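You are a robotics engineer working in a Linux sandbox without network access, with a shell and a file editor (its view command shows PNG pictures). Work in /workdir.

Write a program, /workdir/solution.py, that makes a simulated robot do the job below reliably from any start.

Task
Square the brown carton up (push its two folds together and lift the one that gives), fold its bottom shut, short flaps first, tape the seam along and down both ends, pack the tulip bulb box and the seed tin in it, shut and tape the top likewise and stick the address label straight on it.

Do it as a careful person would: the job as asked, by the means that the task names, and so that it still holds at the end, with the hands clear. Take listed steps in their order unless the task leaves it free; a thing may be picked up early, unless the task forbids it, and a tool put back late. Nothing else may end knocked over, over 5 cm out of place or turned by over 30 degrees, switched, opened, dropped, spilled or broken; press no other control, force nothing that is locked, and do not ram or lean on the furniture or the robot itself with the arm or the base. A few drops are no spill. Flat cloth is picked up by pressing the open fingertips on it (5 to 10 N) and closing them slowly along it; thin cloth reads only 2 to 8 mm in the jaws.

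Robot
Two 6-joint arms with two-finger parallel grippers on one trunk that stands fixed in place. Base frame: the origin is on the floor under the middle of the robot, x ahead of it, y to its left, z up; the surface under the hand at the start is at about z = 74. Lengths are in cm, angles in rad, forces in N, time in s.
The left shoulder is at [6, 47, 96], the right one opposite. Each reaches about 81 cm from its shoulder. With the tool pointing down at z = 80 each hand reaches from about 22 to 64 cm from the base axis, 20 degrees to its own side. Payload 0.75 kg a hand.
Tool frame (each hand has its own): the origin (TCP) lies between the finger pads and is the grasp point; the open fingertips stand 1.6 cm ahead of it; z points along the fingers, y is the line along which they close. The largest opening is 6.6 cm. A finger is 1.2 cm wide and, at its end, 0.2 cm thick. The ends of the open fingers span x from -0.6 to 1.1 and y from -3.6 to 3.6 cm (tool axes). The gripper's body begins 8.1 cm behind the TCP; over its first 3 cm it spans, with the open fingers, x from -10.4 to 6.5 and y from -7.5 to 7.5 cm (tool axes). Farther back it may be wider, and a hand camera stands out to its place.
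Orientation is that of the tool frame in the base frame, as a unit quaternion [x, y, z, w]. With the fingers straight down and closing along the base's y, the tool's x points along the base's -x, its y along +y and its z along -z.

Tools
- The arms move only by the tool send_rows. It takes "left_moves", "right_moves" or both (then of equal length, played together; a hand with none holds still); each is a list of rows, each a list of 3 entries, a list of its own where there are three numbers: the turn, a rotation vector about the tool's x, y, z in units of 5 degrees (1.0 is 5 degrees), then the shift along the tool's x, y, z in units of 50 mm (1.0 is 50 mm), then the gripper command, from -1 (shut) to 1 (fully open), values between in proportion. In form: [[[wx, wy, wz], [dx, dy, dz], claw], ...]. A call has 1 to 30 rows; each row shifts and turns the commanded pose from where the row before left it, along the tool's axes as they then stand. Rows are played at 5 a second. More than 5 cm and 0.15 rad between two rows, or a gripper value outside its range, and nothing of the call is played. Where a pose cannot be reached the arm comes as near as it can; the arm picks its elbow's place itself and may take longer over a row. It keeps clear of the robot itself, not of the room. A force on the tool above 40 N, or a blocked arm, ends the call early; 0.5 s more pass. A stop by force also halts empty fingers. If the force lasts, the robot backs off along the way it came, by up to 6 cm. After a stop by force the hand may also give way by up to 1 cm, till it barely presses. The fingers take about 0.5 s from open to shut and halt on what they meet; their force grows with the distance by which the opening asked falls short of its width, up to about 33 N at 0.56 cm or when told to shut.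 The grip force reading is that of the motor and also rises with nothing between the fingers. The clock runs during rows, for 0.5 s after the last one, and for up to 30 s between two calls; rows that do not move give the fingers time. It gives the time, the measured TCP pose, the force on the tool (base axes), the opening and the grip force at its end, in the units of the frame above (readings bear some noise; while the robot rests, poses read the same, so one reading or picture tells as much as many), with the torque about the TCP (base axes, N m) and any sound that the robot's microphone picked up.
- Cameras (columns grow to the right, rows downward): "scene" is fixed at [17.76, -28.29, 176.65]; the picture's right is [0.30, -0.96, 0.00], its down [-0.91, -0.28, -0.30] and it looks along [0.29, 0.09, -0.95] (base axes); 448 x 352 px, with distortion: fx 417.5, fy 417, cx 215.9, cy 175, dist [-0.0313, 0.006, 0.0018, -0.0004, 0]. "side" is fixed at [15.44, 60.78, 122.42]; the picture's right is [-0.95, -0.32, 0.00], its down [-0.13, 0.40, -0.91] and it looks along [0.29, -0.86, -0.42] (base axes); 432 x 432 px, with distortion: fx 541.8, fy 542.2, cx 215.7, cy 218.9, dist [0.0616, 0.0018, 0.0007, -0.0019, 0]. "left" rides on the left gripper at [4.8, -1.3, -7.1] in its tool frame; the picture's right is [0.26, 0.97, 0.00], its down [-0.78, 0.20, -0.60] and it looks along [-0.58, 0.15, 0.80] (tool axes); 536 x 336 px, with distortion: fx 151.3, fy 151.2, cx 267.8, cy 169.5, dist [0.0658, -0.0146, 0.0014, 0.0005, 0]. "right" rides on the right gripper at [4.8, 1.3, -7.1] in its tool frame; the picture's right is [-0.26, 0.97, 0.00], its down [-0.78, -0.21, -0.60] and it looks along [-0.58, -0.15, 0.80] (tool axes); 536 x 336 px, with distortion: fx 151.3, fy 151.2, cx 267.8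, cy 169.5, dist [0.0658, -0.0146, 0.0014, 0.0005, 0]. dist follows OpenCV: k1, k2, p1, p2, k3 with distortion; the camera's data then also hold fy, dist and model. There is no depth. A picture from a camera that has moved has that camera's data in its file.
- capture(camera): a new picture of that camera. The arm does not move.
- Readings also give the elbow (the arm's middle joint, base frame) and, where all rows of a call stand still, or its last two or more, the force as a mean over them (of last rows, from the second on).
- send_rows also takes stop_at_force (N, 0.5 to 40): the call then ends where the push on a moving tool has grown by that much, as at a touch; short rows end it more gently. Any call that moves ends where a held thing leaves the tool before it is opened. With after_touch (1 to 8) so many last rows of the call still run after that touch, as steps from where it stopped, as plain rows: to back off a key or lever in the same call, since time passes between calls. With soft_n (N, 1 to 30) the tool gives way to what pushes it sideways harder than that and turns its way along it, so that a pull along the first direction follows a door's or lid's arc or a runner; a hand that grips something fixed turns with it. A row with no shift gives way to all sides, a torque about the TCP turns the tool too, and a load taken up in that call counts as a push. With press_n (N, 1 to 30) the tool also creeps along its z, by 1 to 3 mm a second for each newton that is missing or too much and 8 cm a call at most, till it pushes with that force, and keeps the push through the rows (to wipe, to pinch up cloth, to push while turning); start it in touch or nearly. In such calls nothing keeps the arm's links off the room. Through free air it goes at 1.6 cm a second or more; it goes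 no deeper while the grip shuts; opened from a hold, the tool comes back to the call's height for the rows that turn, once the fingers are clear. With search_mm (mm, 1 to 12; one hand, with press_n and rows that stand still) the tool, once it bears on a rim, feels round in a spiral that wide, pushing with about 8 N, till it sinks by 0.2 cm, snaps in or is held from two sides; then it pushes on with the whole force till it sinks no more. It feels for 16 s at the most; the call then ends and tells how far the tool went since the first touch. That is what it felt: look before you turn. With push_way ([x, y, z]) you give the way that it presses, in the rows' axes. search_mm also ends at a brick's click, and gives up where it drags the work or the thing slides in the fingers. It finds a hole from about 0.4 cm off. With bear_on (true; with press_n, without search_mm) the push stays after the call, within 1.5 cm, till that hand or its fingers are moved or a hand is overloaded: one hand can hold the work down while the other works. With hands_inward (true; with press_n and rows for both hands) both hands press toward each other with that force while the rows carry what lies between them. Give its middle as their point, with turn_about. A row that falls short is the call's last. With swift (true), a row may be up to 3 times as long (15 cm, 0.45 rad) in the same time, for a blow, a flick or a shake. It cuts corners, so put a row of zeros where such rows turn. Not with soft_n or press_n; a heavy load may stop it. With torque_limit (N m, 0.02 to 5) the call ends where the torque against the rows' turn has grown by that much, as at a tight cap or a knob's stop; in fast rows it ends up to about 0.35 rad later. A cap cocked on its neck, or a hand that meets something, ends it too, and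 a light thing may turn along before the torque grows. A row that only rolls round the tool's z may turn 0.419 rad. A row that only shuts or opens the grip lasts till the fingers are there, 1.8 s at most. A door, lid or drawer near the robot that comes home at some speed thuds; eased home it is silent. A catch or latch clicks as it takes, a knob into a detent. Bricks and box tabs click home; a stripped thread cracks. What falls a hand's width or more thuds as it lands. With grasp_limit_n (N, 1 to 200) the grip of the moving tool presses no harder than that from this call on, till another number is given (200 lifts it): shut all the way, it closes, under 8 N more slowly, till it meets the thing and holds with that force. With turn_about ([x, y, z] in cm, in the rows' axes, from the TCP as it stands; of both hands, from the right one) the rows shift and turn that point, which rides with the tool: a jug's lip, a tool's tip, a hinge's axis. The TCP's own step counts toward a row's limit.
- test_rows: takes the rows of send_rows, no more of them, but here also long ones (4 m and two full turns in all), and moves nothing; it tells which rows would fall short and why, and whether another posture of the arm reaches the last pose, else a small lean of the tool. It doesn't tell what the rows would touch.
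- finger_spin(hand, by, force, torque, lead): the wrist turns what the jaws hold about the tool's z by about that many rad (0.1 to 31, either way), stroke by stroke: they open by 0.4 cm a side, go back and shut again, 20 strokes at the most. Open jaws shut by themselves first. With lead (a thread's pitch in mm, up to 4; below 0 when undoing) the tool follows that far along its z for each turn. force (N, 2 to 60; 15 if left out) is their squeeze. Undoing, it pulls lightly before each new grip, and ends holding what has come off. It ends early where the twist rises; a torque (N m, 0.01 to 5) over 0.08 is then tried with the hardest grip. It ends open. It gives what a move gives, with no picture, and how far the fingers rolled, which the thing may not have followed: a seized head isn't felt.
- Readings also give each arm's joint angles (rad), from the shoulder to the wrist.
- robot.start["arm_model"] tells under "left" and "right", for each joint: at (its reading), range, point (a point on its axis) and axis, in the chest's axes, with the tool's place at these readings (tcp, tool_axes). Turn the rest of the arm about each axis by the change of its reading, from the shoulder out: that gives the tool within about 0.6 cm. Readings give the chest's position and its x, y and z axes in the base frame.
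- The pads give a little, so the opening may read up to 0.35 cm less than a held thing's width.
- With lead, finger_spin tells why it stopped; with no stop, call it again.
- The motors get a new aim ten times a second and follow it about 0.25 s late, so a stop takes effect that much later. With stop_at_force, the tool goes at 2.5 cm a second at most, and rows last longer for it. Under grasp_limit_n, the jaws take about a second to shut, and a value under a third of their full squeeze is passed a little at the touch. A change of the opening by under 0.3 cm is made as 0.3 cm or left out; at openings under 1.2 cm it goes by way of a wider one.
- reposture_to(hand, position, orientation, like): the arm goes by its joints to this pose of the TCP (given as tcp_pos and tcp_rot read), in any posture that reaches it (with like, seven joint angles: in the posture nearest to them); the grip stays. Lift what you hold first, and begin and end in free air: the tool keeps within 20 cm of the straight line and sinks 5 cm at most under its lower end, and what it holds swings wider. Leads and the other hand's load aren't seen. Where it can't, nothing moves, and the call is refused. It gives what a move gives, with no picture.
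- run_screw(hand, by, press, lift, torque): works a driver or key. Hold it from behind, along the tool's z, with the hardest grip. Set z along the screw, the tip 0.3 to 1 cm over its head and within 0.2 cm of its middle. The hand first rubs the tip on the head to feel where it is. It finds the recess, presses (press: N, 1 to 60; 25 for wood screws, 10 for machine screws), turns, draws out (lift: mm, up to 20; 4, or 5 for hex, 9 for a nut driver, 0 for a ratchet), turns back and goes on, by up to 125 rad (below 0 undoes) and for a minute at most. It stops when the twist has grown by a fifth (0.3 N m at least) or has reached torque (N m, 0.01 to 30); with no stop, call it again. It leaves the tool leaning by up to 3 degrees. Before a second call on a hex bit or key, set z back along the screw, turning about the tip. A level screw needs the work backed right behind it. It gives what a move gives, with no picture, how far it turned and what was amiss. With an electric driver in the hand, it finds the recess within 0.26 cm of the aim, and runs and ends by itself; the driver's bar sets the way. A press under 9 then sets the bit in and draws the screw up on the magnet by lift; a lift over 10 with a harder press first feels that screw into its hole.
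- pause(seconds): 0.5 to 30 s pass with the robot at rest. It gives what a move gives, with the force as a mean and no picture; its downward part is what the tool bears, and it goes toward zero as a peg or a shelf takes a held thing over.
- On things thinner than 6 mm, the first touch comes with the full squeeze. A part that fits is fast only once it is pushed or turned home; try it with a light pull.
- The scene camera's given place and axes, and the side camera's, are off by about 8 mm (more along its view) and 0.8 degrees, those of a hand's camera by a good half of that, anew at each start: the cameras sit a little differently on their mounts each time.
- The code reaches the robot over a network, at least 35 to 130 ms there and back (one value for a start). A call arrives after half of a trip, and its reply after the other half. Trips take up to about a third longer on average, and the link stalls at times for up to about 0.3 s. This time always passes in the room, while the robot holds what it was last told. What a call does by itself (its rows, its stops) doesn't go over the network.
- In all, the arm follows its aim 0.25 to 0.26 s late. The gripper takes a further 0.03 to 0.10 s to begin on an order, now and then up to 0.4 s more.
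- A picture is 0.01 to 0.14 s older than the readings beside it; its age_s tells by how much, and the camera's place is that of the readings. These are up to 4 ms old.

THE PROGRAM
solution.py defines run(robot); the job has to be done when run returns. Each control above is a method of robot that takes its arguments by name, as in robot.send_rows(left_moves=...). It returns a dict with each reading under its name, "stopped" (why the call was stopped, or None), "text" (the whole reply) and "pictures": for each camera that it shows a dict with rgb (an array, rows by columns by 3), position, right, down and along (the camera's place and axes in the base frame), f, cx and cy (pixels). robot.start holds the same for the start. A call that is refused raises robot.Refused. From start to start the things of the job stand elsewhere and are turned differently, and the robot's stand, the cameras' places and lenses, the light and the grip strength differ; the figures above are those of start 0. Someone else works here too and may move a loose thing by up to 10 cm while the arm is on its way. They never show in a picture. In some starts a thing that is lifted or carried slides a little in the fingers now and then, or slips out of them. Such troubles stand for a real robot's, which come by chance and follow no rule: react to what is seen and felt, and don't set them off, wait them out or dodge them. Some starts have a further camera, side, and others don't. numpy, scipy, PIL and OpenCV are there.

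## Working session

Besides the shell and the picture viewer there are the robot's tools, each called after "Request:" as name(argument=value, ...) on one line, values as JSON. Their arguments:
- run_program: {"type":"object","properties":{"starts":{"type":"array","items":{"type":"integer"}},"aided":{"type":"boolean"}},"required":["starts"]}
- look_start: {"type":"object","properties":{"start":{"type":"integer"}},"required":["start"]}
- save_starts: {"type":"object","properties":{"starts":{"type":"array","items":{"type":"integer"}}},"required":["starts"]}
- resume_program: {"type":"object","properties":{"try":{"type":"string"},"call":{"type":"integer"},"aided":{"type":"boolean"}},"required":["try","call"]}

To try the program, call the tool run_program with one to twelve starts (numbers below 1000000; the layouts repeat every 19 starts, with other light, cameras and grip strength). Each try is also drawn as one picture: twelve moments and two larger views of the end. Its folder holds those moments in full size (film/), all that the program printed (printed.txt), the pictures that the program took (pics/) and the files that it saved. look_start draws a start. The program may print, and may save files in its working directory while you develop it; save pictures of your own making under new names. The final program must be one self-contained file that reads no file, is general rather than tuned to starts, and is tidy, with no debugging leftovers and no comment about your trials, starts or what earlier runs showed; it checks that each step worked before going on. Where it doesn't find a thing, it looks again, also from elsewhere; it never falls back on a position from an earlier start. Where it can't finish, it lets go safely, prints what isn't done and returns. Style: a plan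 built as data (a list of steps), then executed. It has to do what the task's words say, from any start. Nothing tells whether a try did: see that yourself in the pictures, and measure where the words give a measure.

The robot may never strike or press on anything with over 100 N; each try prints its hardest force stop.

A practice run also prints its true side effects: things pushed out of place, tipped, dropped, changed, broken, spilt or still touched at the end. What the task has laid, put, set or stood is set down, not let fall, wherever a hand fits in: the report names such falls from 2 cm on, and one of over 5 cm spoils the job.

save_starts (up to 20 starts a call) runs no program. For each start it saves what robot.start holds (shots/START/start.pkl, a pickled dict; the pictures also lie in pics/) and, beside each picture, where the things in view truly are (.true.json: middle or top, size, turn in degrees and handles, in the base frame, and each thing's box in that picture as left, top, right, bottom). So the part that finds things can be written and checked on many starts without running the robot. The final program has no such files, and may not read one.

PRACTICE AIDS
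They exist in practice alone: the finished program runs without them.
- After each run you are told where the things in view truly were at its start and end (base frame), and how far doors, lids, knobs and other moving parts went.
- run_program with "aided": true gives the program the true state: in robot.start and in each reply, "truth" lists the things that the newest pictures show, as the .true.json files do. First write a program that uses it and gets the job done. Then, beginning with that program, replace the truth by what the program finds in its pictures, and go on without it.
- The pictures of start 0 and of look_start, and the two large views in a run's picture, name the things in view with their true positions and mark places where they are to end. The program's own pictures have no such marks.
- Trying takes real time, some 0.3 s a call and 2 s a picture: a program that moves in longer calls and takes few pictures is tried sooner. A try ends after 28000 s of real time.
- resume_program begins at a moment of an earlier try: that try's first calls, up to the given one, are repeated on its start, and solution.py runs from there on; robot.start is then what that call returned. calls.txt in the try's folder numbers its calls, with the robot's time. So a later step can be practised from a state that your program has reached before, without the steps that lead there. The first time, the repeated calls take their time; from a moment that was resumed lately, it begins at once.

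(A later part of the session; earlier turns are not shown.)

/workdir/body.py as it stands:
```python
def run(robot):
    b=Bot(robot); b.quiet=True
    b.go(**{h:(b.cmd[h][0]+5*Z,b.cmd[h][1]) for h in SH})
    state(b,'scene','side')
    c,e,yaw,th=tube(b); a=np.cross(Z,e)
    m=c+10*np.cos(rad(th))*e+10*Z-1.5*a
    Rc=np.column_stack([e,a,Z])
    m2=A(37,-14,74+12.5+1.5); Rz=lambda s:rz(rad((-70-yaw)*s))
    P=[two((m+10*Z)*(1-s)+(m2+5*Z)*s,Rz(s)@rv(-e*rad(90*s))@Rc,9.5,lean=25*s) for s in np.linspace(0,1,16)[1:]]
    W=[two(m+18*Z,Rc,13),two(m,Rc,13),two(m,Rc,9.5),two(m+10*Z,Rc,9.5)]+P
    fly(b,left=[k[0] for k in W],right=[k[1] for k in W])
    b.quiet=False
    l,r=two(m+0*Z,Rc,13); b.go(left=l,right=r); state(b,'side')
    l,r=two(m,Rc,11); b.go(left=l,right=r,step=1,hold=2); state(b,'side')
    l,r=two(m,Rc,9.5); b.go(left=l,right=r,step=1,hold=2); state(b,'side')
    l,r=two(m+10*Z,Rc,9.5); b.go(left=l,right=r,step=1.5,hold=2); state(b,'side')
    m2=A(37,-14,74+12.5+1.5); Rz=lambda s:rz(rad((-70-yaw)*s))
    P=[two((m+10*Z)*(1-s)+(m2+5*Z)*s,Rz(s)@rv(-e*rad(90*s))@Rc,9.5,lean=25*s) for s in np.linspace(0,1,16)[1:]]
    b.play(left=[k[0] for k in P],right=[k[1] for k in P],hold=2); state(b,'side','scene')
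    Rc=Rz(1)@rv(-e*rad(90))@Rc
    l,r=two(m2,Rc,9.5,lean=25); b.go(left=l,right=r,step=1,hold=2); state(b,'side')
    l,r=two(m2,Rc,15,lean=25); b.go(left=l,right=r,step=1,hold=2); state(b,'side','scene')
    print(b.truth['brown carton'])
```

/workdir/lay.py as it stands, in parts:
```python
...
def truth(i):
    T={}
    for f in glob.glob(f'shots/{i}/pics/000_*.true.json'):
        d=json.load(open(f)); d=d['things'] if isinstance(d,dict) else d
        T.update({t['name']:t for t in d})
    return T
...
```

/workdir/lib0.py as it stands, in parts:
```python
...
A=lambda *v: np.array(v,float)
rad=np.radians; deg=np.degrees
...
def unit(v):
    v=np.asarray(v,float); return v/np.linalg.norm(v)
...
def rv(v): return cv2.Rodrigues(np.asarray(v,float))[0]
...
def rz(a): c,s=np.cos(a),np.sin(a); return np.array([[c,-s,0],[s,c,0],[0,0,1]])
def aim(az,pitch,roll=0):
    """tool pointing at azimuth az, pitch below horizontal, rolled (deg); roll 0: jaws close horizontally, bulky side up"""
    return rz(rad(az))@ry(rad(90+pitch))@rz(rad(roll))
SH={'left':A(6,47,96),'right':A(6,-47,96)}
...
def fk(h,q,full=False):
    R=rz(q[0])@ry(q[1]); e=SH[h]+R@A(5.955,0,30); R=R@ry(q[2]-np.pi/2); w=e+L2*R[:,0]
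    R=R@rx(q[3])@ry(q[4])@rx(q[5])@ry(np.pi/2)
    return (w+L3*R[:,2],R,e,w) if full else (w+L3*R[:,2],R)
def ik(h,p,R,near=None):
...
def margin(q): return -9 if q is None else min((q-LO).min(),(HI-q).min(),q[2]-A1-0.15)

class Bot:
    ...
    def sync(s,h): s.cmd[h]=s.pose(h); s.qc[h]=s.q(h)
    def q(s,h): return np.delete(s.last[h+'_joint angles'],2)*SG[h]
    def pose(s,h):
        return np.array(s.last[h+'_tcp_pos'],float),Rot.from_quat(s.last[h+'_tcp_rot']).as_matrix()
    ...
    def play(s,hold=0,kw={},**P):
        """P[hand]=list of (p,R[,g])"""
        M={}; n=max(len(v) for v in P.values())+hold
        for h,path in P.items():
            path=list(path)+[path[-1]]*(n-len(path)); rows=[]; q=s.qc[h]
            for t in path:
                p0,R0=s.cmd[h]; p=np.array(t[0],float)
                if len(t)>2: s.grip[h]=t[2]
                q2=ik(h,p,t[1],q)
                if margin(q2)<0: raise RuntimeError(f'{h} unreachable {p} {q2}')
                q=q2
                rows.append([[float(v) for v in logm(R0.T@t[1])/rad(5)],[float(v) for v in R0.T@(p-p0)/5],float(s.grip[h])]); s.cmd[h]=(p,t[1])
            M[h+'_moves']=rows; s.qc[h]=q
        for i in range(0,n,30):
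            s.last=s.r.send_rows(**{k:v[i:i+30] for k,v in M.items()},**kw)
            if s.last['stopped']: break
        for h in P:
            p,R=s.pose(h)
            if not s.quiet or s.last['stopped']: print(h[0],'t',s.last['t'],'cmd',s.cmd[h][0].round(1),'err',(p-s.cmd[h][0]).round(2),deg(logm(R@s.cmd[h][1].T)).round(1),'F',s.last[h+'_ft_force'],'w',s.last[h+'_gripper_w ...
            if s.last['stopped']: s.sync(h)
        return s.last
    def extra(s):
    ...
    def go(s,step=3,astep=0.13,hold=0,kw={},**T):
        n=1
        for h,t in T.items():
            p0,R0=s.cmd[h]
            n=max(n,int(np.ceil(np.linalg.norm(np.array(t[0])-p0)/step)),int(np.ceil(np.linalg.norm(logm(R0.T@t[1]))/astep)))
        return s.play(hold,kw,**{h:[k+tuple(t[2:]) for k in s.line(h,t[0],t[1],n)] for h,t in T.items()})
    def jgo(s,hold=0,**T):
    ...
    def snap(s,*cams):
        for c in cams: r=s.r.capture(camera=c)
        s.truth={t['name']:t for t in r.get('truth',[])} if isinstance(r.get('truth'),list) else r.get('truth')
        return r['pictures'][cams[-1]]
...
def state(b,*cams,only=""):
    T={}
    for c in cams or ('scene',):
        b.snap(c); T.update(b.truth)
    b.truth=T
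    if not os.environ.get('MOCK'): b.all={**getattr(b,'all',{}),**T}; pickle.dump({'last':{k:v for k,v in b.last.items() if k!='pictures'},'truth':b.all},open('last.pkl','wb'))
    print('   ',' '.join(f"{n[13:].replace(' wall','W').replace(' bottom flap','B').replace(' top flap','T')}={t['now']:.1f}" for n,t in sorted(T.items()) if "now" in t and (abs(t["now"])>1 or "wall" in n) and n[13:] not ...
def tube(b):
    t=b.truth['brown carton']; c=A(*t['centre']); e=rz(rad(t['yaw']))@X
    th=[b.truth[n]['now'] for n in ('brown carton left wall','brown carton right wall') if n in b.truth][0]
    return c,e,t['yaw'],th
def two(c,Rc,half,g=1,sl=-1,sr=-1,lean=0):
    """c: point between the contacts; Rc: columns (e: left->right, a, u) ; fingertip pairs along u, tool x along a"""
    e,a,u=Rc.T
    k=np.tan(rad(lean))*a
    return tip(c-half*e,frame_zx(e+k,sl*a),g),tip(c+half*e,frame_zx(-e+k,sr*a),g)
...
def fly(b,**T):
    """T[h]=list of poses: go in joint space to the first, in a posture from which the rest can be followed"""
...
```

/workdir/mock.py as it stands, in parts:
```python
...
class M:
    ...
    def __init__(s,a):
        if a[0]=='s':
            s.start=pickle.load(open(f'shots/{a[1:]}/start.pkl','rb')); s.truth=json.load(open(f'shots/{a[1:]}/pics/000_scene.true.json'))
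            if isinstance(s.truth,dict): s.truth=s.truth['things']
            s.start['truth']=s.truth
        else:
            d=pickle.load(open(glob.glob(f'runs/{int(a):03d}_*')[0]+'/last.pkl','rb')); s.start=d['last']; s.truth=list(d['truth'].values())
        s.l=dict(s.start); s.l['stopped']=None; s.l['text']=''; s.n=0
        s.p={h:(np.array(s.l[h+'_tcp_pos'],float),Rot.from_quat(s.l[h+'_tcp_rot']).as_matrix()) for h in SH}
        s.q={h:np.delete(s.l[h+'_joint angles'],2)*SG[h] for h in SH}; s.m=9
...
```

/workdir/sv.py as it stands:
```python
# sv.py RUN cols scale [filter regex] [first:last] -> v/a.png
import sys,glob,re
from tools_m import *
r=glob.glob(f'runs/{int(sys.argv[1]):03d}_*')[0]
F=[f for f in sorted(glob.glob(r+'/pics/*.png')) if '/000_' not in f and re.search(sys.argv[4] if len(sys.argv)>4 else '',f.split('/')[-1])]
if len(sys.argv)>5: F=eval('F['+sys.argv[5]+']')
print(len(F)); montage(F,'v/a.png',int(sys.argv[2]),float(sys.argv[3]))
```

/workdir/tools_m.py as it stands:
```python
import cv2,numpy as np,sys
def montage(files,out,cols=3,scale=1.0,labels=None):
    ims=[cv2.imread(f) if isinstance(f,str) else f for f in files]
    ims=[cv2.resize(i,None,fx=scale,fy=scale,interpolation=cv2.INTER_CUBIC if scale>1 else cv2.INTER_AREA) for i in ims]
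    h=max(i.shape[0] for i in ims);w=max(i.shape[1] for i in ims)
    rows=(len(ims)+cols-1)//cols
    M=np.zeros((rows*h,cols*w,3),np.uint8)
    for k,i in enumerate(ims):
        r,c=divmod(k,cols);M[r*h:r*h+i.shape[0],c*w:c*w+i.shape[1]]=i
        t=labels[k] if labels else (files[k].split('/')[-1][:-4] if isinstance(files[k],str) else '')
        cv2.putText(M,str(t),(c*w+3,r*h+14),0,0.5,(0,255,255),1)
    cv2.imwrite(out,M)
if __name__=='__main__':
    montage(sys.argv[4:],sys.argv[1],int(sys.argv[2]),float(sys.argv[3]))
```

View /workdir/v/a.png

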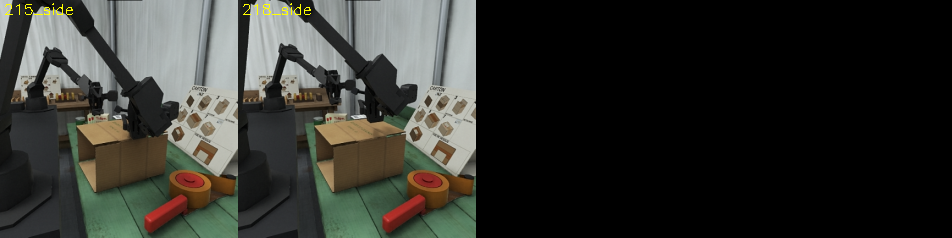

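```bash
cd /workdir; cat >> lib0.py <<'EOF'
def box(b):
    T={k[13:]:v for k,v in b.truth.items() if k.startswith('brown carton')}
    ax=lambda **S:unit(sum(s*A(*T[n.replace('_',' ')]['axis']) for n,s in S.items() if n.replace('_',' ') in T))
    a=ax(left_wall=-1,right_wall=-1,back_wall=-1)
    e=ax(front_bottom_flap=-1,back_bottom_flap=1,front_top_flap=1,back_top_flap=-1)
    u=ax(left_bottom_flap=1,right_bottom_flap=-1,left_top_flap=-1,right_top_flap=1)
    c=np.mean([A(*T[n]['centre'])+d for n,d in (('left wall',10.68*e),('right wall',-10.68*e),('back wall',-7.68*u),('',7.68*u)) if n in T],0)
    e=unit(e-a*(a@e)); return c,np.column_stack([e,a,np.cross(e,a)]),deg(np.arccos(e@u))
EOF
python3 - <<'EOF'
s=open('/workdir/lib0.py').read()
s=s.replace("""[(t['centre'],t['yaw'],t['tilt']) for n,t in T.items() if n=='brown carton'],T.get('brown carton inside',{}).get('top'))""","""boxs(b))
def boxs(b):
    try:
        c,R,th=box(b); return f"c={c.round(1)} yaw={deg(np.arctan2(R[1,0],R[0,0])):.0f} ez={R[2,0]:.2f} a={R[:,1].round(2)}"
    except Exception: return '?'""")
open('/workdir/lib0.py','w').write(s)
s=open('/workdir/body.py').read()
s=s.replace("c,e,yaw,th=tube(b); a=np.cross(Z,e)","c,Rc,th=box(b); e,a,u=Rc.T; yaw=deg(np.arctan2(e[1],e[0]))").replace("m=c+10*np.cos(rad(th))*e+10*Z-1.5*a","m=c+2.3*Z-1.5*a").replace("    print(b.truth['brown carton'])\n","")
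s=s.replace("    b.go(**{h:(b.cmd[h][0]+5*Z,b.cmd[h][1]) for h in SH})\n","")
open('/workdir/body.py','w').write(s)
EOF
cat lib0.py body.py > solution.py; python3 mock.py 17; tail -3 runs/017_start4/calls.txt
```

```text
mock ok, calls 8 min margin 0.034
177 236.2 s send_rows
178 236.2 s capture
179 236.5 s capture
```

Request:
resume_program(try="017_start4", call=179, aided=true)

```text
start 4: the program crashed; ended at 245 s after 12 calls; force stops 0; side effects: order carton right is still touched; order carton left is still touched; order carton left bottom is still touched; picture: runs/018_start4/film.png
truly, at the start (base frame, cm): brown carton middle [36.9, -9.4, 74.2], turned -96.0 degrees; tulip bulb box middle [34.3, 11.4, 77.5], turned -30.0 degrees; brown carton inside top [32.4, -8.9, 81.8], turned -96.0 degrees; seed tin middle [30.4, 23.0, 77.7], turned 141.0 degrees; address label middle [55.1, 17.2, 81.5], turned -88.0 degrees; brown carton left wall middle [37.2, -6.4, 74.8], turned to 2.0 degrees (shut 90.0, open 0.0); brown carton left bottom flap middle [28.8, -5.5, 74.8], turned to 0.0 degrees (shut 90.0, open 0.0); brown carton front bottom flap middle [28.0, -8.4, 74.2], turned to 0.0 degrees (shut 90.0, open 0.0); brown carton back wall middle [35.3, -24.3, 75.1], turned to 178.0 degrees (shut 90.0, open 0.0); brown carton left top flap middle [45.6, -7.3, 74.8], turned to 0.0 degrees (shut 90.0, open 0.0); brown carton back bottom flap middle [26.4, -23.3, 75.1], turned to 0.0 degrees (shut 90.0, open 0.0); brown carton front top flap middle [45.7, -10.3, 74.2], turned to 0.0 degrees (shut 90.0, open 0.0); brown carton right wall middle [35.0, -27.3, 74.4], turned to 2.0 degrees (shut 90.0, open 0.0); brown carton back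 top flap middle [44.1, -25.2, 75.1], turned to 0.0 degrees (shut 90.0, open 0.0); brown carton right bottom flap middle [26.5, -26.4, 74.4], turned to -0.0 degrees (shut 90.0, open 0.0); label feeder middle [57.7, 17.3, 77.7], turned -88.0 degrees
truly, at the end (base frame, cm): brown carton middle [38.9, -28.5, 78.5], turned -83.0 degrees; tulip bulb box middle [42.6, 30.1, 77.5], turned -27.0 degrees; seed tin middle [30.4, 23.0, 77.7], turned 141.0 degrees; address label middle [55.1, 17.2, 81.5], turned -88.0 degrees; brown carton right wall middle [40.0, -38.5, 90.4], turned to 63.6 degrees (shut 90.0, open 0.0); brown carton left bottom flap middle [29.4, -20.0, 81.9], turned to -0.0 degrees (shut 90.0, open 0.0); brown carton left wall middle [37.8, -19.0, 81.9], turned to 63.6 degrees (shut 90.0, open 0.0); brown carton right bottom flap middle [31.6, -39.4, 90.4], turned to -0.0 degrees (shut 90.0, open 0.0); brown carton right top flap middle [48.5, -37.5, 90.4], turned to -0.0 degrees (shut 90.0, open 0.0); brown carton back wall middle [39.0, -29.0, 93.8], turned to 116.4 degrees (shut 90.0, open 0.0); brown carton left top flap middle [46.2, -18.1, 81.8], turned to 0.3 degrees (shut 90.0, open 0.0); brown carton front bottom flap middle [30.0, -29.5, 78.5], turned to 0.9 degrees (shut 90.0, open 0.0); brown carton back bottom flap middle [30.1, -30.0, 93.8], turned to 0.2 degrees (shut 90.0, open 0.0); brown carton back top flap middle [47.8, -28.0, 93.7], turned to 0.2 degrees (shut 90.0, open 0.0); red tape gun middle [49.2, -51.2, 76.9], turned 19.0 degrees; label feeder middle [57.7, 17.3, 77.7], turned -88.0 degrees
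truly, parts that move: brown carton left wall turns from 90 (shut) to 0 (open) degrees: 2 at the start, 2 to 87.6 on the way, 63.6 at the end; brown carton left bottom flap turns from 90 (shut) to 0 (open) degrees: 0 at the start, 0 to 0 on the way, -0 at the end; brown carton front bottom flap turns from 90 (shut) to 0 (open) degrees: 0 at the start, 0 to 0.9 on the way, 0.9 at the end; brown carton back wall turns from 90 (shut) to 0 (open) degrees: 178 at the start, 92.5 to 178 on the way, 116.4 at the end; brown carton left top flap turns from 90 (shut) to 0 (open) degrees: 0 at the start, 0 to 0.3 on the way, 0.3 at the end; brown carton back bottom flap turns from 90 (shut) to 0 (open) degrees: 0 at the start, 0 to 0.2 on the way, 0.2 at the end; brown carton front top flap turns from 90 (shut) to 0 (open) degrees: 0 at the start, 0 to 0 on the way, 0 at the end; brown carton right wall turns from 90 (shut) to 0 (open) degrees: 2 at the start, 2 to 87.5 on the way, 63.6 at the end
    leftW=87.0 c=[ 38.4 -28.   81.9] yaw=-83 ez=0.00 a=[0.99 0.13 0.  ]
l t 239.7 cmd [ 35.  -13.7  84.2] err [ 0.34 -0.17  1.98] [-0.8 -0.8  0.4] F [-2.6, 4.8, 3.2] w 6.58  
r t 239.7 cmd [ 38.8 -42.7  84.2] err [0.27 0.06 0.93] [ 0.6 -0.9 -0.3] F [-2.4, 1.0, 2.2] w 6.6  
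    leftW=87.0 c=[ 38.4 -28.   81.9] yaw=-83 ez=0.00 a=[0.99 0.13 0.  ]
l t 241.1 cmd [ 35.2 -15.7  84.2] err [ 0.59 -0.16  2.23] [-1.3 -0.8  0.5] F [-6.0, 11.3, 3.2] w 6.56  
r t 241.1 cmd [ 38.5 -40.7  84.2] err [ 0.57 -0.45  0.51] [ 0.5 -0.9 -0.8] F [3.3, -5.4, -2.5] w 6.58  
    leftW=87.4 c=[ 38.5 -28.6  81.9] yaw=-82 ez=0.00 a=[0.99 0.14 0.  ]
l t 242.6 cmd [ 35.4 -17.2  84.2] err [1.18 0.33 2.21] [-1.3 -0.7  0.9] F [-11.0, 29.0, 8.5] w 6.54  
r t 242.6 cmd [ 38.3 -39.2  84.2] err [ 1.51 -2.99  0.51] [ 0.5 -0.9 -5.6] F [7.5, -21.6, -3.6] w 6.58  
    leftW=87.6 c=[ 39.4 -29.7  81.9] yaw=-82 ez=0.00 a=[0.99 0.14 0.  ]
l t 244.8 cmd [ 35.4 -17.2  94.2] err [ 0.61  0.75 -8.65] [5.1 3.2 0.9] F [-0.9, 0.6, 1.2] w 6.58 stopped in row 8 (left hand): the arm was blocked; the commanded pose  
r t 244.8 cmd [ 38.3 -39.2  94.2] err [ 0.74 -1.13 -0.62] [ 0.5 -1.1 -2.3] F [-1.7, -0.3, 1.9] w 6.6 stopped in row 8 (left hand): the arm was blocked; the commanded pose  
    leftW=63.6 c=[ 38.9 -28.8  86.2] yaw=-84 ez=0.41 a=[0.99 0.11 0.  ]
Traceback (most recent call last):
  File "solution.py", line 180, in run
    b.play(left=[k[0] for k in P],right=[k[1] for k in P],hold=2); state(b,'side','scene')
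    ~~~~~~^^^^^^^^^^^^^^^^^^^^^^^^^^^^^^^^^^^^^^^^^^^^^^^^^^^^^^^
  File "solution.py", line 70, in play
    s.last=s.r.send_rows(**{k:v[i:i+30] for k,v in M.items()},**kw)
           ~~~~~~~~~~~~~^^^^^^^^^^^^^^^^^^^^^^^^^^^^^^^^^^^^^^^^^^^
Refused: row 1 steps farther than a row can; nothing moved
```

```bash
cd /workdir; python3 sv.py 18 4 0.55 side; cut -c1-170 runs/018*/printed.txt | head -12
```

```text
6
    leftW=87.0 c=[ 38.4 -28.   81.9] yaw=-83 ez=0.00 a=[0.99 0.13 0.  ]
l t 239.7 cmd [ 35.  -13.7  84.2] err [ 0.34 -0.17  1.98] [-0.8 -0.8  0.4] F [-2.6, 4.8, 3.2] w 6.58  
r t 239.7 cmd [ 38.8 -42.7  84.2] err [0.27 0.06 0.93] [ 0.6 -0.9 -0.3] F [-2.4, 1.0, 2.2] w 6.6  
    leftW=87.0 c=[ 38.4 -28.   81.9] yaw=-83 ez=0.00 a=[0.99 0.13 0.  ]
l t 241.1 cmd [ 35.2 -15.7  84.2] err [ 0.59 -0.16  2.23] [-1.3 -0.8  0.5] F [-6.0, 11.3, 3.2] w 6.56  
r t 241.1 cmd [ 38.5 -40.7  84.2] err [ 0.57 -0.45  0.51] [ 0.5 -0.9 -0.8] F [3.3, -5.4, -2.5] w 6.58  
    leftW=87.4 c=[ 38.5 -28.6  81.9] yaw=-82 ez=0.00 a=[0.99 0.14 0.  ]
l t 242.6 cmd [ 35.4 -17.2  84.2] err [1.18 0.33 2.21] [-1.3 -0.7  0.9] F [-11.0, 29.0, 8.5] w 6.54  
r t 242.6 cmd [ 38.3 -39.2  84.2] err [ 1.51 -2.99  0.51] [ 0.5 -0.9 -5.6] F [7.5, -21.6, -3.6] w 6.58  
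    leftW=87.6 c=[ 39.4 -29.7  81.9] yaw=-82 ez=0.00 a=[0.99 0.14 0.  ]
l t 244.8 cmd [ 35.4 -17.2  94.2] err [ 0.61  0.75 -8.65] [5.1 3.2 0.9] F [-0.9, 0.6, 1.2] w 6.58 stopped in row 8 (left hand): the arm was blocked; the commanded pose  
r t 244.8 cmd [ 38.3 -39.2  94.2] err [ 0.74 -1.13 -0.62] [ 0.5 -1.1 -2.3] F [-1.7, -0.3, 1.9] w 6.6 stopped in row 8 (left hand): the arm was blocked; the commanded pose
```

View /workdir/v/a.png

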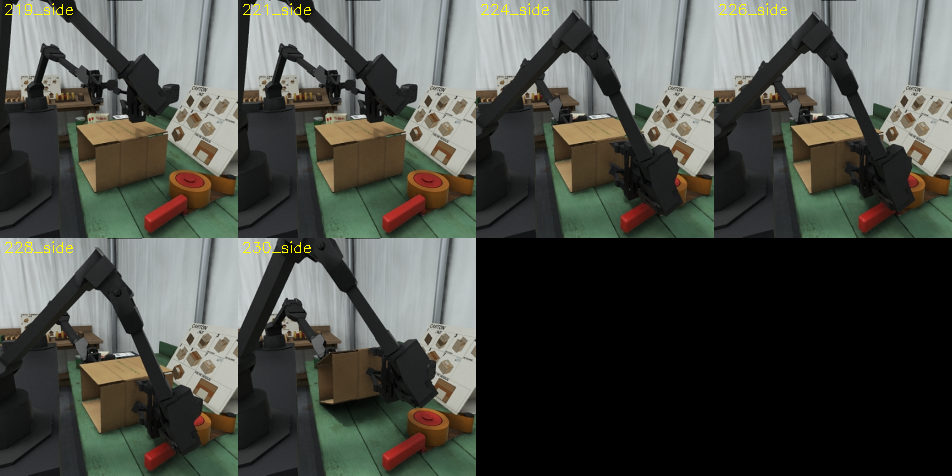

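```bash
cd /workdir; grep -n "239\.[0-9] s" runs/018_start4/calls.txt; python3 - <<'EOF'
s=open('/workdir/lib0.py').read()
s=s.replace("""            if s.last['stopped']: s.sync(h)
""","""        if s.last['stopped']: print(s.last['stopped']); raise RuntimeError('stopped')
""")
open('/workdir/lib0.py','w').write(s)
EOF
cat > body.py <<'EOF'
def span(b,e):
    P=[b.pose(h) for h in SH]; return ((P[1][0]+1.6*P[1][1][:,2])-(P[0][0]+1.6*P[0][1][:,2]))@e
def run(robot):
    b=Bot(robot); b.quiet=True
    state(b,'scene','side')
    c,Rc,th=box(b); e,a,u=Rc.T; yaw=deg(np.arctan2(e[1],e[0]))
    m=c+2.3*Z-1.0*a
    l,r=two(c+2.3*Z-1.5*a,Rc,13); b.cmd['left']=l[:2]; b.cmd['right']=r[:2]
    b.quiet=False
    m=m-0.7*Z
    l,r=two(m,Rc,10.4); b.go(left=l,right=r,step=1,hold=2); D=span(b,e); print('span',D); H=D/2-0.8
    Rz=rz(rad(-80-yaw)); Rc=Rz@Rc; m=A(36,-14,m[2]); e=Rc[:,0]; yaw=-80
    l,r=two(m+0.7*Z,Rc,H); b.go(left=l,right=r,step=1.5,hold=2); state(b,'side')
    l,r=two(m+10*Z,Rc,H); b.go(left=l,right=r,step=1.5,hold=2); state(b,'side')
    m2=A(37,-14,74+12.5+1.0); Rz=lambda s:rz(rad((-70-yaw)*s))
    P=[two((m+10*Z)*(1-s)+(m2+5*Z)*s,Rz(s)@rv(-e*rad(90*s))@Rc,H,lean=25*s) for s in np.linspace(0,1,16)[1:]]
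    b.play(left=[k[0] for k in P],right=[k[1] for k in P],hold=2); state(b,'side','scene')
    Rc=Rz(1)@rv(-e*rad(90))@Rc
    l,r=two(m2,Rc,H,lean=25); b.go(left=l,right=r,step=1,hold=2); state(b,'side')
    l,r=two(m2,Rc,15,lean=25); b.go(left=l,right=r,step=1,hold=2); state(b,'side','scene')
EOF
cat lib0.py body.py > solution.py; python3 mock.py 18
```

```text
183:183 239.7 s send_rows
184:184 239.7 s capture
    leftW=63.6 c=[ 38.9 -28.8  86.2] yaw=-84 ez=0.41 a=[0.99 0.11 0.  ]

  File "/workdir/solution.py", line 173, in run
    l,r=two(m,Rc,10.4); b.go(left=l,right=r,step=1,hold=2); D=span(b,e); print('span',D); H=D/2-0.8
                        ~~~~^^^^^^^^^^^^^^^^^^^^^^^^^^^^^^
  File "/workdir/solution.py", line 85, in go
    return s.play(hold,kw,**{h:[k+tuple(t[2:]) for k in s.line(h,t[0],t[1],n)] for h,t in T.items()})
           ~~~~~~^^^^^^^^^^^^^^^^^^^^^^^^^^^^^^^^^^^^^^^^^^^^^^^^^^^^^^^^^^^^^^^^^^^^^^^^^^^^^^^^^^^^
  File "/workdir/solution.py", line 65, in play
    if margin(q2)<0: raise RuntimeError(f'{h} unreachable {p} {q2}')
                     ^^^^^^^^^^^^^^^^^^^^^^^^^^^^^^^^^^^^^^^^^^^^^^^
RuntimeError: left unreachable [ 36.19 -16.44  82.6 ] [-1.01  1.44  0.83 -2.71  1.2   1.21]
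```

```bash
cd /workdir; python3 - <<'EOF'
s=open('/workdir/mock.py').read()
s=s.replace("        s.l=dict(s.start)","        if len(sys.argv)>2: s.truth=list(pickle.load(open(glob.glob(f'runs/{int(sys.argv[2]):03d}_*')[0]+'/last.pkl','rb'))['truth'].values())\n        s.l=dict(s.start)")
open('/workdir/mock.py','w').write(s)
EOF
python3 mock.py 18 17
```

```text
mock ok, calls 6 min margin 0.065
```

Request:
resume_program(try="018_start4", call=184, aided=true)

```text
start 4: the program ran to its end; ended at 255 s after 15 calls; force stops 0; side effects: order carton is still touched; order carton right is still touched; order carton front bottom is still touched; picture: runs/019_start4/film.png
truly, at the start (base frame, cm): brown carton middle [36.9, -9.4, 74.2], turned -96.0 degrees; tulip bulb box middle [34.3, 11.4, 77.5], turned -30.0 degrees; brown carton inside top [32.4, -8.9, 81.8], turned -96.0 degrees; seed tin middle [30.4, 23.0, 77.7], turned 141.0 degrees; address label middle [55.1, 17.2, 81.5], turned -88.0 degrees; brown carton left wall middle [37.2, -6.4, 74.8], turned to 2.0 degrees (shut 90.0, open 0.0); brown carton left bottom flap middle [28.8, -5.5, 74.8], turned to 0.0 degrees (shut 90.0, open 0.0); brown carton front bottom flap middle [28.0, -8.4, 74.2], turned to 0.0 degrees (shut 90.0, open 0.0); brown carton back wall middle [35.3, -24.3, 75.1], turned to 178.0 degrees (shut 90.0, open 0.0); brown carton left top flap middle [45.6, -7.3, 74.8], turned to 0.0 degrees (shut 90.0, open 0.0); brown carton back bottom flap middle [26.4, -23.3, 75.1], turned to 0.0 degrees (shut 90.0, open 0.0); brown carton front top flap middle [45.7, -10.3, 74.2], turned to 0.0 degrees (shut 90.0, open 0.0); brown carton right wall middle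 [35.0, -27.3, 74.4], turned to 2.0 degrees (shut 90.0, open 0.0); brown carton back top flap middle [44.1, -25.2, 75.1], turned to 0.0 degrees (shut 90.0, open 0.0); brown carton right bottom flap middle [26.5, -26.4, 74.4], turned to -0.0 degrees (shut 90.0, open 0.0); label feeder middle [57.7, 17.3, 77.7], turned -88.0 degrees
truly, at the end (base frame, cm): brown carton middle [25.8, -17.8, 80.0], turned -43.0 degrees; tulip bulb box middle [42.6, 30.1, 77.5], turned -27.0 degrees; brown carton inside top [26.0, -21.2, 88.2], turned -43.0 degrees; seed tin middle [30.4, 23.0, 77.7], turned 141.0 degrees; address label middle [55.1, 17.2, 81.5], turned -88.0 degrees; brown carton left top flap middle [27.6, -5.5, 87.6], turned to 0.3 degrees (shut 90.0, open 0.0); brown carton right wall middle [37.2, -26.0, 83.4], turned to 77.9 degrees (shut 90.0, open 0.0); brown carton right bottom flap middle [32.0, -32.3, 85.4], turned to -0.0 degrees (shut 90.0, open 0.0); brown carton right top flap middle [42.4, -19.6, 81.3], turned to -0.0 degrees (shut 90.0, open 0.0); brown carton left wall middle [22.4, -11.9, 89.7], turned to 77.9 degrees (shut 90.0, open 0.0); brown carton back wall middle [33.7, -20.0, 93.0], turned to 102.1 degrees (shut 90.0, open 0.0); brown carton front top flap middle [31.3, -11.1, 78.0], turned to 1.3 degrees (shut 90.0, open 0.0); brown carton back bottom flap middle [28.3, -26.7, 95.2], turned to 0.2 degrees (shut 90.0, open 0.0); brown carton back top flap middle [39.1, -13.4, 90.8], turned to 1.5 degrees (shut 90.0, open 0.0); brown carton left bottom flap middle [17.2, -18.3, 91.7], turned to 1.5 degrees (shut 90.0, open 0.0); brown carton front bottom flap middle [20.4, -24.5, 82.2], turned to 0.8 degrees (shut 90.0, open 0.0)
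truly, parts that move: brown carton left wall turns from 90 (shut) to 0 (open) degrees: 2 at the start, 2 to 87.8 on the way, 77.9 at the end; brown carton left bottom flap turns from 90 (shut) to 0 (open) degrees: 0 at the start, 0 to 1.5 on the way, 1.5 at the end; brown carton front bottom flap turns from 90 (shut) to 0 (open) degrees: 0 at the start, 0 to 0.9 on the way, 0.8 at the end; brown carton back wall turns from 90 (shut) to 0 (open) degrees: 178 at the start, 92.2 to 178 on the way, 102.1 at the end; brown carton left top flap turns from 90 (shut) to 0 (open) degrees: 0 at the start, 0 to 0.3 on the way, 0.3 at the end; brown carton back bottom flap turns from 90 (shut) to 0 (open) degrees: 0 at the start, 0 to 0.2 on the way, 0.2 at the end; brown carton front top flap turns from 90 (shut) to 0 (open) degrees: 0 at the start, 0 to 6.8 on the way, 1.3 at the end; brown carton right wall turns from 90 (shut) to 0 (open) degrees: 2 at the start, 2 to 87.8 on the way, 77.9 at the end
    leftW=87.0 c=[ 38.4 -28.   81.9] yaw=-83 ez=0.00 a=[0.99 0.13 0.  ]
l t 241.5 cmd [ 35.8 -16.2  83.5] err [ 0.72 -0.09  2.55] [-1.7 -0.8  0.4] F [-8.5, 19.9, 8.1] w 6.56  
r t 241.5 cmd [ 38.9 -40.   83.5] err [ 1.22 -1.52  1.14] [ 0.3 -1.7 -2.7] F [3.1, -11.2, 3.0] w 6.6  
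span 22.28049434020167
l t 244.4 cmd [33.9 -2.2 84.2] err [ 0.46 -0.45  0.84] [-0.7 -0.8  0.3] F [-0.2, 1.4, -3.4] w 6.6  
r t 244.4 cmd [ 38.1 -25.8  84.2] err [ 1.48 -1.61  0.23] [ 0.2 -0.7 -3.1] F [3.9, -8.4, -4.2] w 6.58  
    leftW=87.7 c=[ 37.7 -15.1  81.9] yaw=-77 ez=0.00 a=[0.97 0.23 0.  ]
l t 246.9 cmd [33.9 -2.2 93.5] err [ 0.23 -0.1   0.61] [-0.8 -0.6  0.3] F [0.5, 2.3, -4.7] w 6.56  
r t 246.9 cmd [ 38.1 -25.8  93.5] err [ 1.49 -1.34  0.21] [-0.1 -0.3 -2.9] F [7.0, -6.9, -4.3] w 6.58  
    leftW=87.2 c=[ 37.6 -14.9  91. ] yaw=-77 ez=0.02 a=[ 0.98  0.22 -0.01]
l t 251.0 cmd [33.  -2.9 93.2] err [-0.2  -0.06  0.28] [ 0.1 -0.4  0.4] F [-0.5, 1.4, -3.6] w 6.6  
r t 251.0 cmd [ 41.  -25.1  93.2] err [ 0.45 -0.75  0.65] [-0.4 -1.4 -1.1] F [-3.4, -2.4, -0.1] w 6.6  
    frontT=1.5 leftB=1.5 leftW=74.8 c=[ 31.4 -16.   88.2] yaw=-50 ez=0.09 a=[ 0.67  0.5  -0.55]
l t 253.1 cmd [33.  -2.9 88.2] err [ 0.89 -0.28  2.71] [-2.  -2.1  0.6] F [-0.5, 2.1, 5.0] w 6.6  
r t 253.1 cmd [ 41.  -25.1  88.2] err [ 0.86 -0.71  0.99] [-0.4 -1.9 -0.6] F [1.9, -2.6, 1.4] w 6.6  
    backT=1.4 frontT=6.8 leftB=1.5 leftW=70.8 c=[ 31.7 -16.4  87.6] yaw=-50 ez=0.08 a=[ 0.65  0.49 -0.58]
l t 255.2 cmd [31.4  1.5 88.2] err [ 0.15 -0.46  0.94] [-0.7 -0.7  0.2] F [1.9, -4.1, -2.7] w 6.58  
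r t 255.2 cmd [ 42.6 -29.5  88.2] err [ 0.17 -0.08  0.79] [-0.4 -1.  -0.4] F [-4.2, -0.6, 2.3] w 6.6  
    backT=1.5 frontT=1.3 leftB=1.5 leftW=77.9 c=[ 29.8 -18.9  86.5] yaw=-43 ez=-0.29 a=[ 0.61  0.75 -0.24]
```

```bash
cd /workdir; python3 sv.py 19 4 0.55 side 2:
```

```text
5
```

View /workdir/v/a.png

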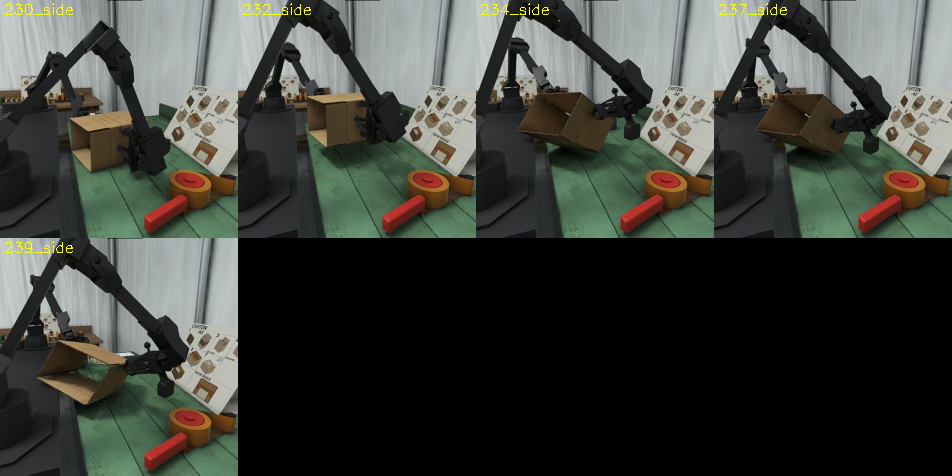

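```bash
cd /workdir; grep -n "246\.[0-9] s\|247\.[0-9] s" runs/019_start4/calls.txt; cat > body.py <<'EOF'
def span(b,e):
    P=[b.pose(h) for h in SH]; return ((P[1][0]+1.6*P[1][1][:,2])-(P[0][0]+1.6*P[0][1][:,2]))@e
def run(robot):
    b=Bot(robot)
    yaw=-80; e=rz(rad(yaw))@X; Rc=np.column_stack([e,np.cross(Z,e),Z]); m=A(36,-14,83.5); H=10.34
    l,r=two(m+10*Z,Rc,H); b.cmd['left']=l[:2]; b.cmd['right']=r[:2]
    m2=A(37,-14,74+12.5+1.0); Rz=lambda s:rz(rad((-70-yaw)*s))
    H=9.9
    for k in range(6):
        P=[two((m+10*Z)*(1-s)+(m2+5*Z)*s,Rz(s)@rv(-e*rad(90*s))@Rc,H,lean=25*s*0) for s in np.linspace(k/6,(k+1)/6,4)[(k>0):]]
        b.play(left=[k[0] for k in P],right=[k[1] for k in P]); print('span',span(b,Rz((k+1)/6)@e).round(2),b.q('left'),b.q('right'));state(b,'side','scene')
    Rc=Rz(1)@rv(-e*rad(90))@Rc
    l,r=two(m2+5*Z,Rc,H,lean=25); b.go(left=l,right=r,step=1,hold=2); print('span',span(b,Rc[:,0])); state(b,'side')
    l,r=two(m2,Rc,H,lean=25); b.go(left=l,right=r,step=1,hold=2); state(b,'side')
    l,r=two(m2,Rc,15,lean=25); b.go(left=l,right=r,step=1,hold=2); state(b,'side','scene')
EOF
cat lib0.py body.py > solution.py; python3 mock.py 19 17
```

```text
190:190 246.9 s send_rows
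191:191 247.0 s capture
mock ok, calls 9 min margin 0.165
```

Request:
resume_program(try="019_start4", call=191, aided=true)

```text
start 4: the program ran to its end; ended at 262 s after 25 calls; force stops 0; side effects: order carton back top is still touched; order carton right top is still touched; picture: runs/020_start4/film.png
truly, at the start (base frame, cm): brown carton middle [36.9, -9.4, 74.2], turned -96.0 degrees; tulip bulb box middle [34.3, 11.4, 77.5], turned -30.0 degrees; brown carton inside top [32.4, -8.9, 81.8], turned -96.0 degrees; seed tin middle [30.4, 23.0, 77.7], turned 141.0 degrees; address label middle [55.1, 17.2, 81.5], turned -88.0 degrees; brown carton left wall middle [37.2, -6.4, 74.8], turned to 2.0 degrees (shut 90.0, open 0.0); brown carton left bottom flap middle [28.8, -5.5, 74.8], turned to 0.0 degrees (shut 90.0, open 0.0); brown carton front bottom flap middle [28.0, -8.4, 74.2], turned to 0.0 degrees (shut 90.0, open 0.0); brown carton back wall middle [35.3, -24.3, 75.1], turned to 178.0 degrees (shut 90.0, open 0.0); brown carton left top flap middle [45.6, -7.3, 74.8], turned to 0.0 degrees (shut 90.0, open 0.0); brown carton back bottom flap middle [26.4, -23.3, 75.1], turned to 0.0 degrees (shut 90.0, open 0.0); brown carton front top flap middle [45.7, -10.3, 74.2], turned to 0.0 degrees (shut 90.0, open 0.0); brown carton right wall middle [35.0, -27.3, 74.4], turned to 2.0 degrees (shut 90.0, open 0.0); brown carton back top flap middle [44.1, -25.2, 75.1], turned to 0.0 degrees (shut 90.0, open 0.0); brown carton right bottom flap middle [26.5, -26.4, 74.4], turned to -0.0 degrees (shut 90.0, open 0.0); label feeder middle [57.7, 17.3, 77.7], turned -88.0 degrees
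truly, at the end (base frame, cm): brown carton middle [32.1, -19.8, 74.3], turned -76.0 degrees; tulip bulb box middle [42.6, 30.1, 77.5], turned -27.0 degrees; brown carton inside top [27.9, -20.8, 82.1], turned -76.0 degrees; seed tin middle [30.4, 23.0, 77.7], turned 141.0 degrees; address label middle [55.1, 17.2, 81.5], turned -88.0 degrees; brown carton right top flap middle [43.0, -28.0, 81.8], turned to -0.7 degrees (shut 90.0, open 0.0); brown carton left wall middle [29.7, -9.2, 82.0], turned to 90.9 degrees (shut 90.0, open 0.0); brown carton right wall middle [34.8, -30.0, 82.0], turned to 90.9 degrees (shut 90.0, open 0.0); brown carton back top flap middle [41.0, -17.4, 89.4], turned to 0.4 degrees (shut 90.0, open 0.0); brown carton left top flap middle [38.0, -7.3, 81.8], turned to 0.7 degrees (shut 90.0, open 0.0); brown carton left bottom flap middle [21.5, -11.3, 82.2], turned to 0.8 degrees (shut 90.0, open 0.0); brown carton back wall middle [32.4, -19.4, 89.7], turned to 89.1 degrees (shut 90.0, open 0.0); brown carton right bottom flap middle [26.5, -32.0, 82.2], turned to 0.0 degrees (shut 90.0, open 0.0); brown carton front top flap middle [40.7, -17.7, 74.2], turned to 1.3 degrees (shut 90.0, open 0.0); brown carton back bottom flap middle [23.8, -21.5, 89.8], turned to 0.3 degrees (shut 90.0, open 0.0); red tape gun middle [49.2, -51.2, 76.9], turned 19.0 degrees
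truly, parts that move: brown carton left wall turns from 90 (shut) to 0 (open) degrees: 2 at the start, 2 to 120.3 on the way, 90.9 at the end; brown carton left bottom flap turns from 90 (shut) to 0 (open) degrees: 0 at the start, 0 to 1.4 on the way, 0.8 at the end; brown carton front bottom flap turns from 90 (shut) to 0 (open) degrees: 0 at the start, 0 to 0.9 on the way, 0.4 at the end; brown carton back wall turns from 90 (shut) to 0 (open) degrees: 178 at the start, 59.7 to 178 on the way, 89.1 at the end; brown carton left top flap turns from 90 (shut) to 0 (open) degrees: 0 at the start, 0 to 0.7 on the way, 0.7 at the end; brown carton back bottom flap turns from 90 (shut) to 0 (open) degrees: 0 at the start, 0 to 0.3 on the way, 0.3 at the end; brown carton front top flap turns from 90 (shut) to 0 (open) degrees: 0 at the start, 0 to 7.9 on the way, 1.3 at the end; brown carton right wall turns from 90 (shut) to 0 (open) degrees: 2 at the start, 2 to 120.3 on the way, 90.9 at the end
leftW=79.2 c=[ 36.6 -15.7  90.4] yaw=-75 ez=0.14 a=[ 0.85  0.16 -0.5 ]
l t 251.1 cmd [33.5 -2.9 93. ] err [ 0.18 -0.16  0.82] [-0.4 -1.5  0. ] F [-1.6, 4.9, -3.0] w 6.56  
r t 251.1 cmd [ 39.5 -25.1  93. ] err [ 1.66 -2.08  0.89] [ 0.  -1.9 -4.5] F [-0.1, -7.7, 1.1] w 6.6  
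span 22.05 [-0.94  0.56  1.97 -2.71  1.03  0.57] [ 0.    0.56  1.95  1.42  1.67 -0.19]
    frontT=1.7 leftW=76.4 c=[ 35.9 -16.   90.2] yaw=-72 ez=0.18 a=[ 0.71  0.1  -0.7 ]
l t 252.5 cmd [33.4 -3.  92.8] err [ 0.17 -0.32  1.26] [-0.8 -2.2  0.2] F [-1.6, 3.7, 0.1] w 6.56  
r t 252.5 cmd [ 40.  -25.   92.8] err [ 1.67 -2.12  0.86] [ 0.3 -1.8 -4.2] F [0.4, -8.8, 1.7] w 6.6  
span 21.96 [-0.96  0.56  1.98 -2.77  1.02  0.35] [0.01 0.59 1.9  1.4  1.7  0.09]
    frontT=5.9 leftB=1.1 leftW=78.4 c=[ 36.2 -16.1  89.8] yaw=-70 ez=0.16 a=[ 0.66  0.11 -0.74]
l t 253.8 cmd [33.2 -3.1 92.7] err [ 0.34 -0.32  1.74] [-1.3 -2.5  0.3] F [-1.0, 3.8, 0.6] w 6.58  
r t 253.8 cmd [ 40.5 -24.9  92.7] err [ 1.68 -2.11  0.78] [ 0.1 -2.3 -4. ] F [-1.1, -6.6, 2.2] w 6.6  
span 21.93 [-0.98  0.56  1.98 -2.83  1.03  0.12] [0.02 0.62 1.84 1.38 1.71 0.36]
    frontT=7.7 leftB=1.1 leftW=81.4 c=[ 36.8 -16.1  89.4] yaw=-69 ez=0.13 a=[ 0.63  0.13 -0.76]
l t 255.1 cmd [33.1 -3.2 92.5] err [ 0.65 -0.15  2.05] [-1.5 -2.8  0.8] F [-0.8, 3.9, 4.4] w 6.58  
r t 255.1 cmd [ 40.9 -24.8  92.5] err [ 1.54 -2.    0.87] [ 0.3 -2.6 -3.9] F [-1.0, -7.4, 2.2] w 6.6  
span 21.85 [-0.99  0.55  1.99 -2.89  1.03 -0.1 ] [0.02 0.64 1.8  1.37 1.73 0.64]
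    frontT=7.9 leftB=1.1 leftW=84.7 c=[ 37.  -16.   89.1] yaw=-69 ez=0.10 a=[ 0.61  0.15 -0.78]
l t 257.1 cmd [33.1 -3.3 93.2] err [ 0.33  0.46 -0.08] [0.2 0.  1.1] F [-0.1, 1.3, -4.1] w 6.58  
r t 257.1 cmd [ 40.9 -24.7  93.2] err [ 0.67 -0.61  0.08] [ 0.2 -0.7 -0.8] F [5.4, -1.2, -2.7] w 6.6  
span 20.932190554947365
    frontT=2.3 leftB=1.2 leftW=108.8 c=[ 38.3 -14.8  88.5] yaw=-88 ez=-0.01 a=[ 0.59  0.02 -0.81]
l t 259.3 cmd [33.1 -3.3 88.2] err [ 0.3  -0.25  2.03] [-1.3 -1.   0.5] F [-1.0, 1.4, 1.9] w 6.58  
r t 259.3 cmd [ 40.9 -24.7  88.2] err [ 0.76 -0.34  1.08] [ 0.  -1.9 -0.7] F [2.0, -1.4, 1.7] w 6.6  
    frontT=4.2 leftB=1.4 leftW=120.3 c=[ 38.2 -14.7  87.9] yaw=-97 ez=-0.00 a=[ 0.59 -0.07 -0.8 ]
l t 261.6 cmd [31.4  1.5 88.2] err [ 0.16 -0.46  0.85] [-0.6 -0.6  0.3] F [3.5, -4.2, -2.9] w 6.58  
r t 261.6 cmd [ 42.6 -29.5  88.2] err [ 0.25 -0.06  0.84] [ 0.1 -1.2 -0.3] F [-4.5, -0.1, 1.9] w 6.6  
    frontT=1.3 leftW=90.9 c=[ 32.2 -19.6  82. ] yaw=-77 ez=0.00 a=[ 0.97  0.23 -0.02]
```

```bash
cd /workdir; python3 sv.py 20 5 0.5 side 1:;  cut -c1-150 runs/020*/printed.txt | head -12
```

```text
9
l t 248.4 cmd [33.8 -2.7 93.3] err [0.7  0.33 0.64] [-0.3 -1.6  0.6] F [-1.4, 8.9, -3.5] w 6.56  
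r t 248.4 cmd [ 38.5 -25.3  93.3] err [ 1.57 -1.98  0.79] [-0.1 -0.9 -4. ] F [0.7, -10.2, 0.3] w 6.58  
span 22.24 [-0.89  0.56  1.96 -2.59  1.03  1.02] [ 0.    0.52  2.03  1.46  1.64 -0.74]
    leftW=82.3 c=[ 37.3 -15.2  90.7] yaw=-78 ez=0.09 a=[ 0.95  0.18 -0.26]
l t 249.8 cmd [33.7 -2.8 93.2] err [ 0.28 -0.11  0.81] [-0.6 -1.5  0.5] F [-0.2, 5.3, -2.8] w 6.56  
r t 249.8 cmd [ 39.  -25.2  93.2] err [ 1.66 -2.11  0.86] [-0.4 -1.  -4.2] F [-0.3, -8.4, 1.1] w 6.58  
span 22.07 [-0.92  0.56  1.96 -2.66  1.03  0.8 ] [ 0.    0.54  1.99  1.44  1.66 -0.46]
    frontT=1.1 leftW=79.2 c=[ 36.6 -15.7  90.4] yaw=-75 ez=0.14 a=[ 0.85  0.16 -0.5 ]
l t 251.1 cmd [33.5 -2.9 93. ] err [ 0.18 -0.16  0.82] [-0.4 -1.5  0. ] F [-1.6, 4.9, -3.0] w 6.56  
r t 251.1 cmd [ 39.5 -25.1  93. ] err [ 1.66 -2.08  0.89] [ 0.  -1.9 -4.5] F [-0.1, -7.7, 1.1] w 6.6  
span 22.05 [-0.94  0.56  1.97 -2.71  1.03  0.57] [ 0.    0.56  1.95  1.42  1.67 -0.19]
    frontT=1.7 leftW=76.4 c=[ 35.9 -16.   90.2] yaw=-72 ez=0.18 a=[ 0.71  0.1  -0.7 ]
```

View /workdir/v/a.png

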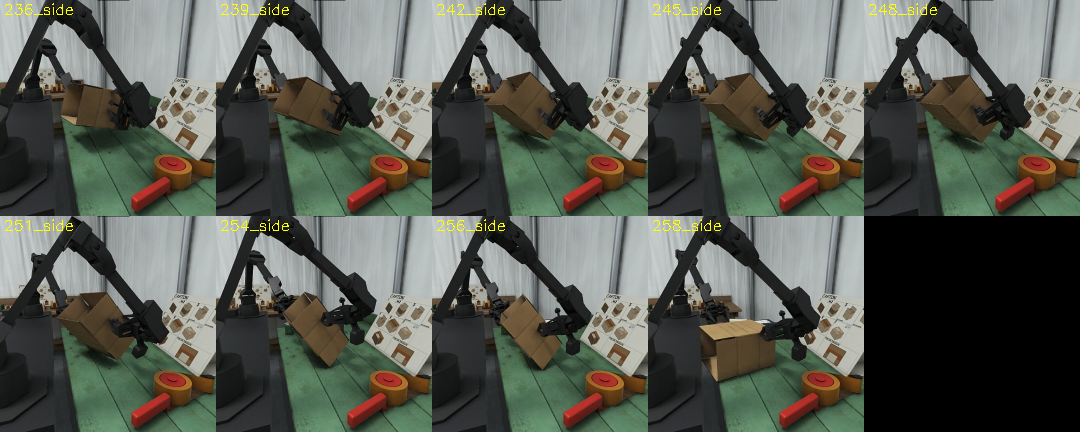

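```bash
cd /workdir
cat > body.py <<'EOF'
def run(robot):
    b=Bot(robot); b.quiet=True; rng=np.random.default_rng(int(abs(robot.start['left_tcp_pos'][0])*100)); D=[]
    park={'left':(A(22,42,105),aim(0,80)),'right':(A(22,-60,105),aim(0,80))}
    b.go(**{h:(b.cmd[h][0]+A(0,0,max(0,105-b.cmd[h][0][2])),b.cmd[h][1]) for h in SH})
    b.jgo(**park); D.append(dict(kind='scene',pic=b.snap('scene'),truth=b.truth))
    try: D.append(dict(kind='side',pic=b.snap('side'),truth=b.truth))
    except Exception as e: print(e)
    for h in SH:
        n=0
        while n<26:
            p=A(rng.uniform(24,45),rng.uniform(-25,20) if h=='left' else rng.uniform(-55,0),rng.uniform(92,104))
            d=p-SH[h]; az=deg(np.arctan2(d[1],d[0]))
            R=aim(az+rng.uniform(-60,60),rng.uniform(15,95),rng.choice([0,0,90,-90,45,-45,180])+rng.uniform(-10,10))
            q=ik(h,p,R,b.qc[h])
            if margin(q)<0.1 or q[4]<0.3 or np.hypot(*(p-20*R[:,2]-SH[h])[:2])<25 or (p-20*R[:,2])[0]<20: continue
            look=R@A(-.58,0,.8)
            if look[2]>-0.15 or (R[2,0]>0.5 and p[2]<97): continue
            P=[fk(h,b.qc[h]+(q-b.qc[h])*s) for s in np.linspace(0,1,12)]
            if min(k[0][2] for k in P)<91 or max(k[0][0] for k in P)>50: continue
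            q0=b.qc[h].copy(); b.jgo(**{h:(p,R)}); q1=b.q(h); b.play(**{h:[b.cmd[h]]*3})
            D.append(dict(kind=h,q0=q0,qc=b.qc[h].copy(),q1=q1,q=b.q(h),pose=b.pose(h),F=b.last[h+'_ft_force'],pic=b.snap(h),truth=b.truth))
            if n%6==0: D.append(dict(kind='scene2',h=h,pose=b.pose(h),q=b.q(h),pic=b.snap('scene')))
            n+=1
        b.go(**{h:(b.cmd[h][0]+A(-3,0,4),b.cmd[h][1])}); b.jgo(**{h:park[h]})
    if not os.environ.get('MOCK'): pickle.dump(D,open('id.pkl','wb'))
EOF
cat lib0.py body.py > solution.py; for i in 0 4 7 9; do python3 mock.py s$i; done
```

```text
mock ok, calls 110 min margin 0.122
mock ok, calls 110 min margin 0.104
mock ok, calls 110 min margin 0.176
mock ok, calls 110 min margin 0.114
```

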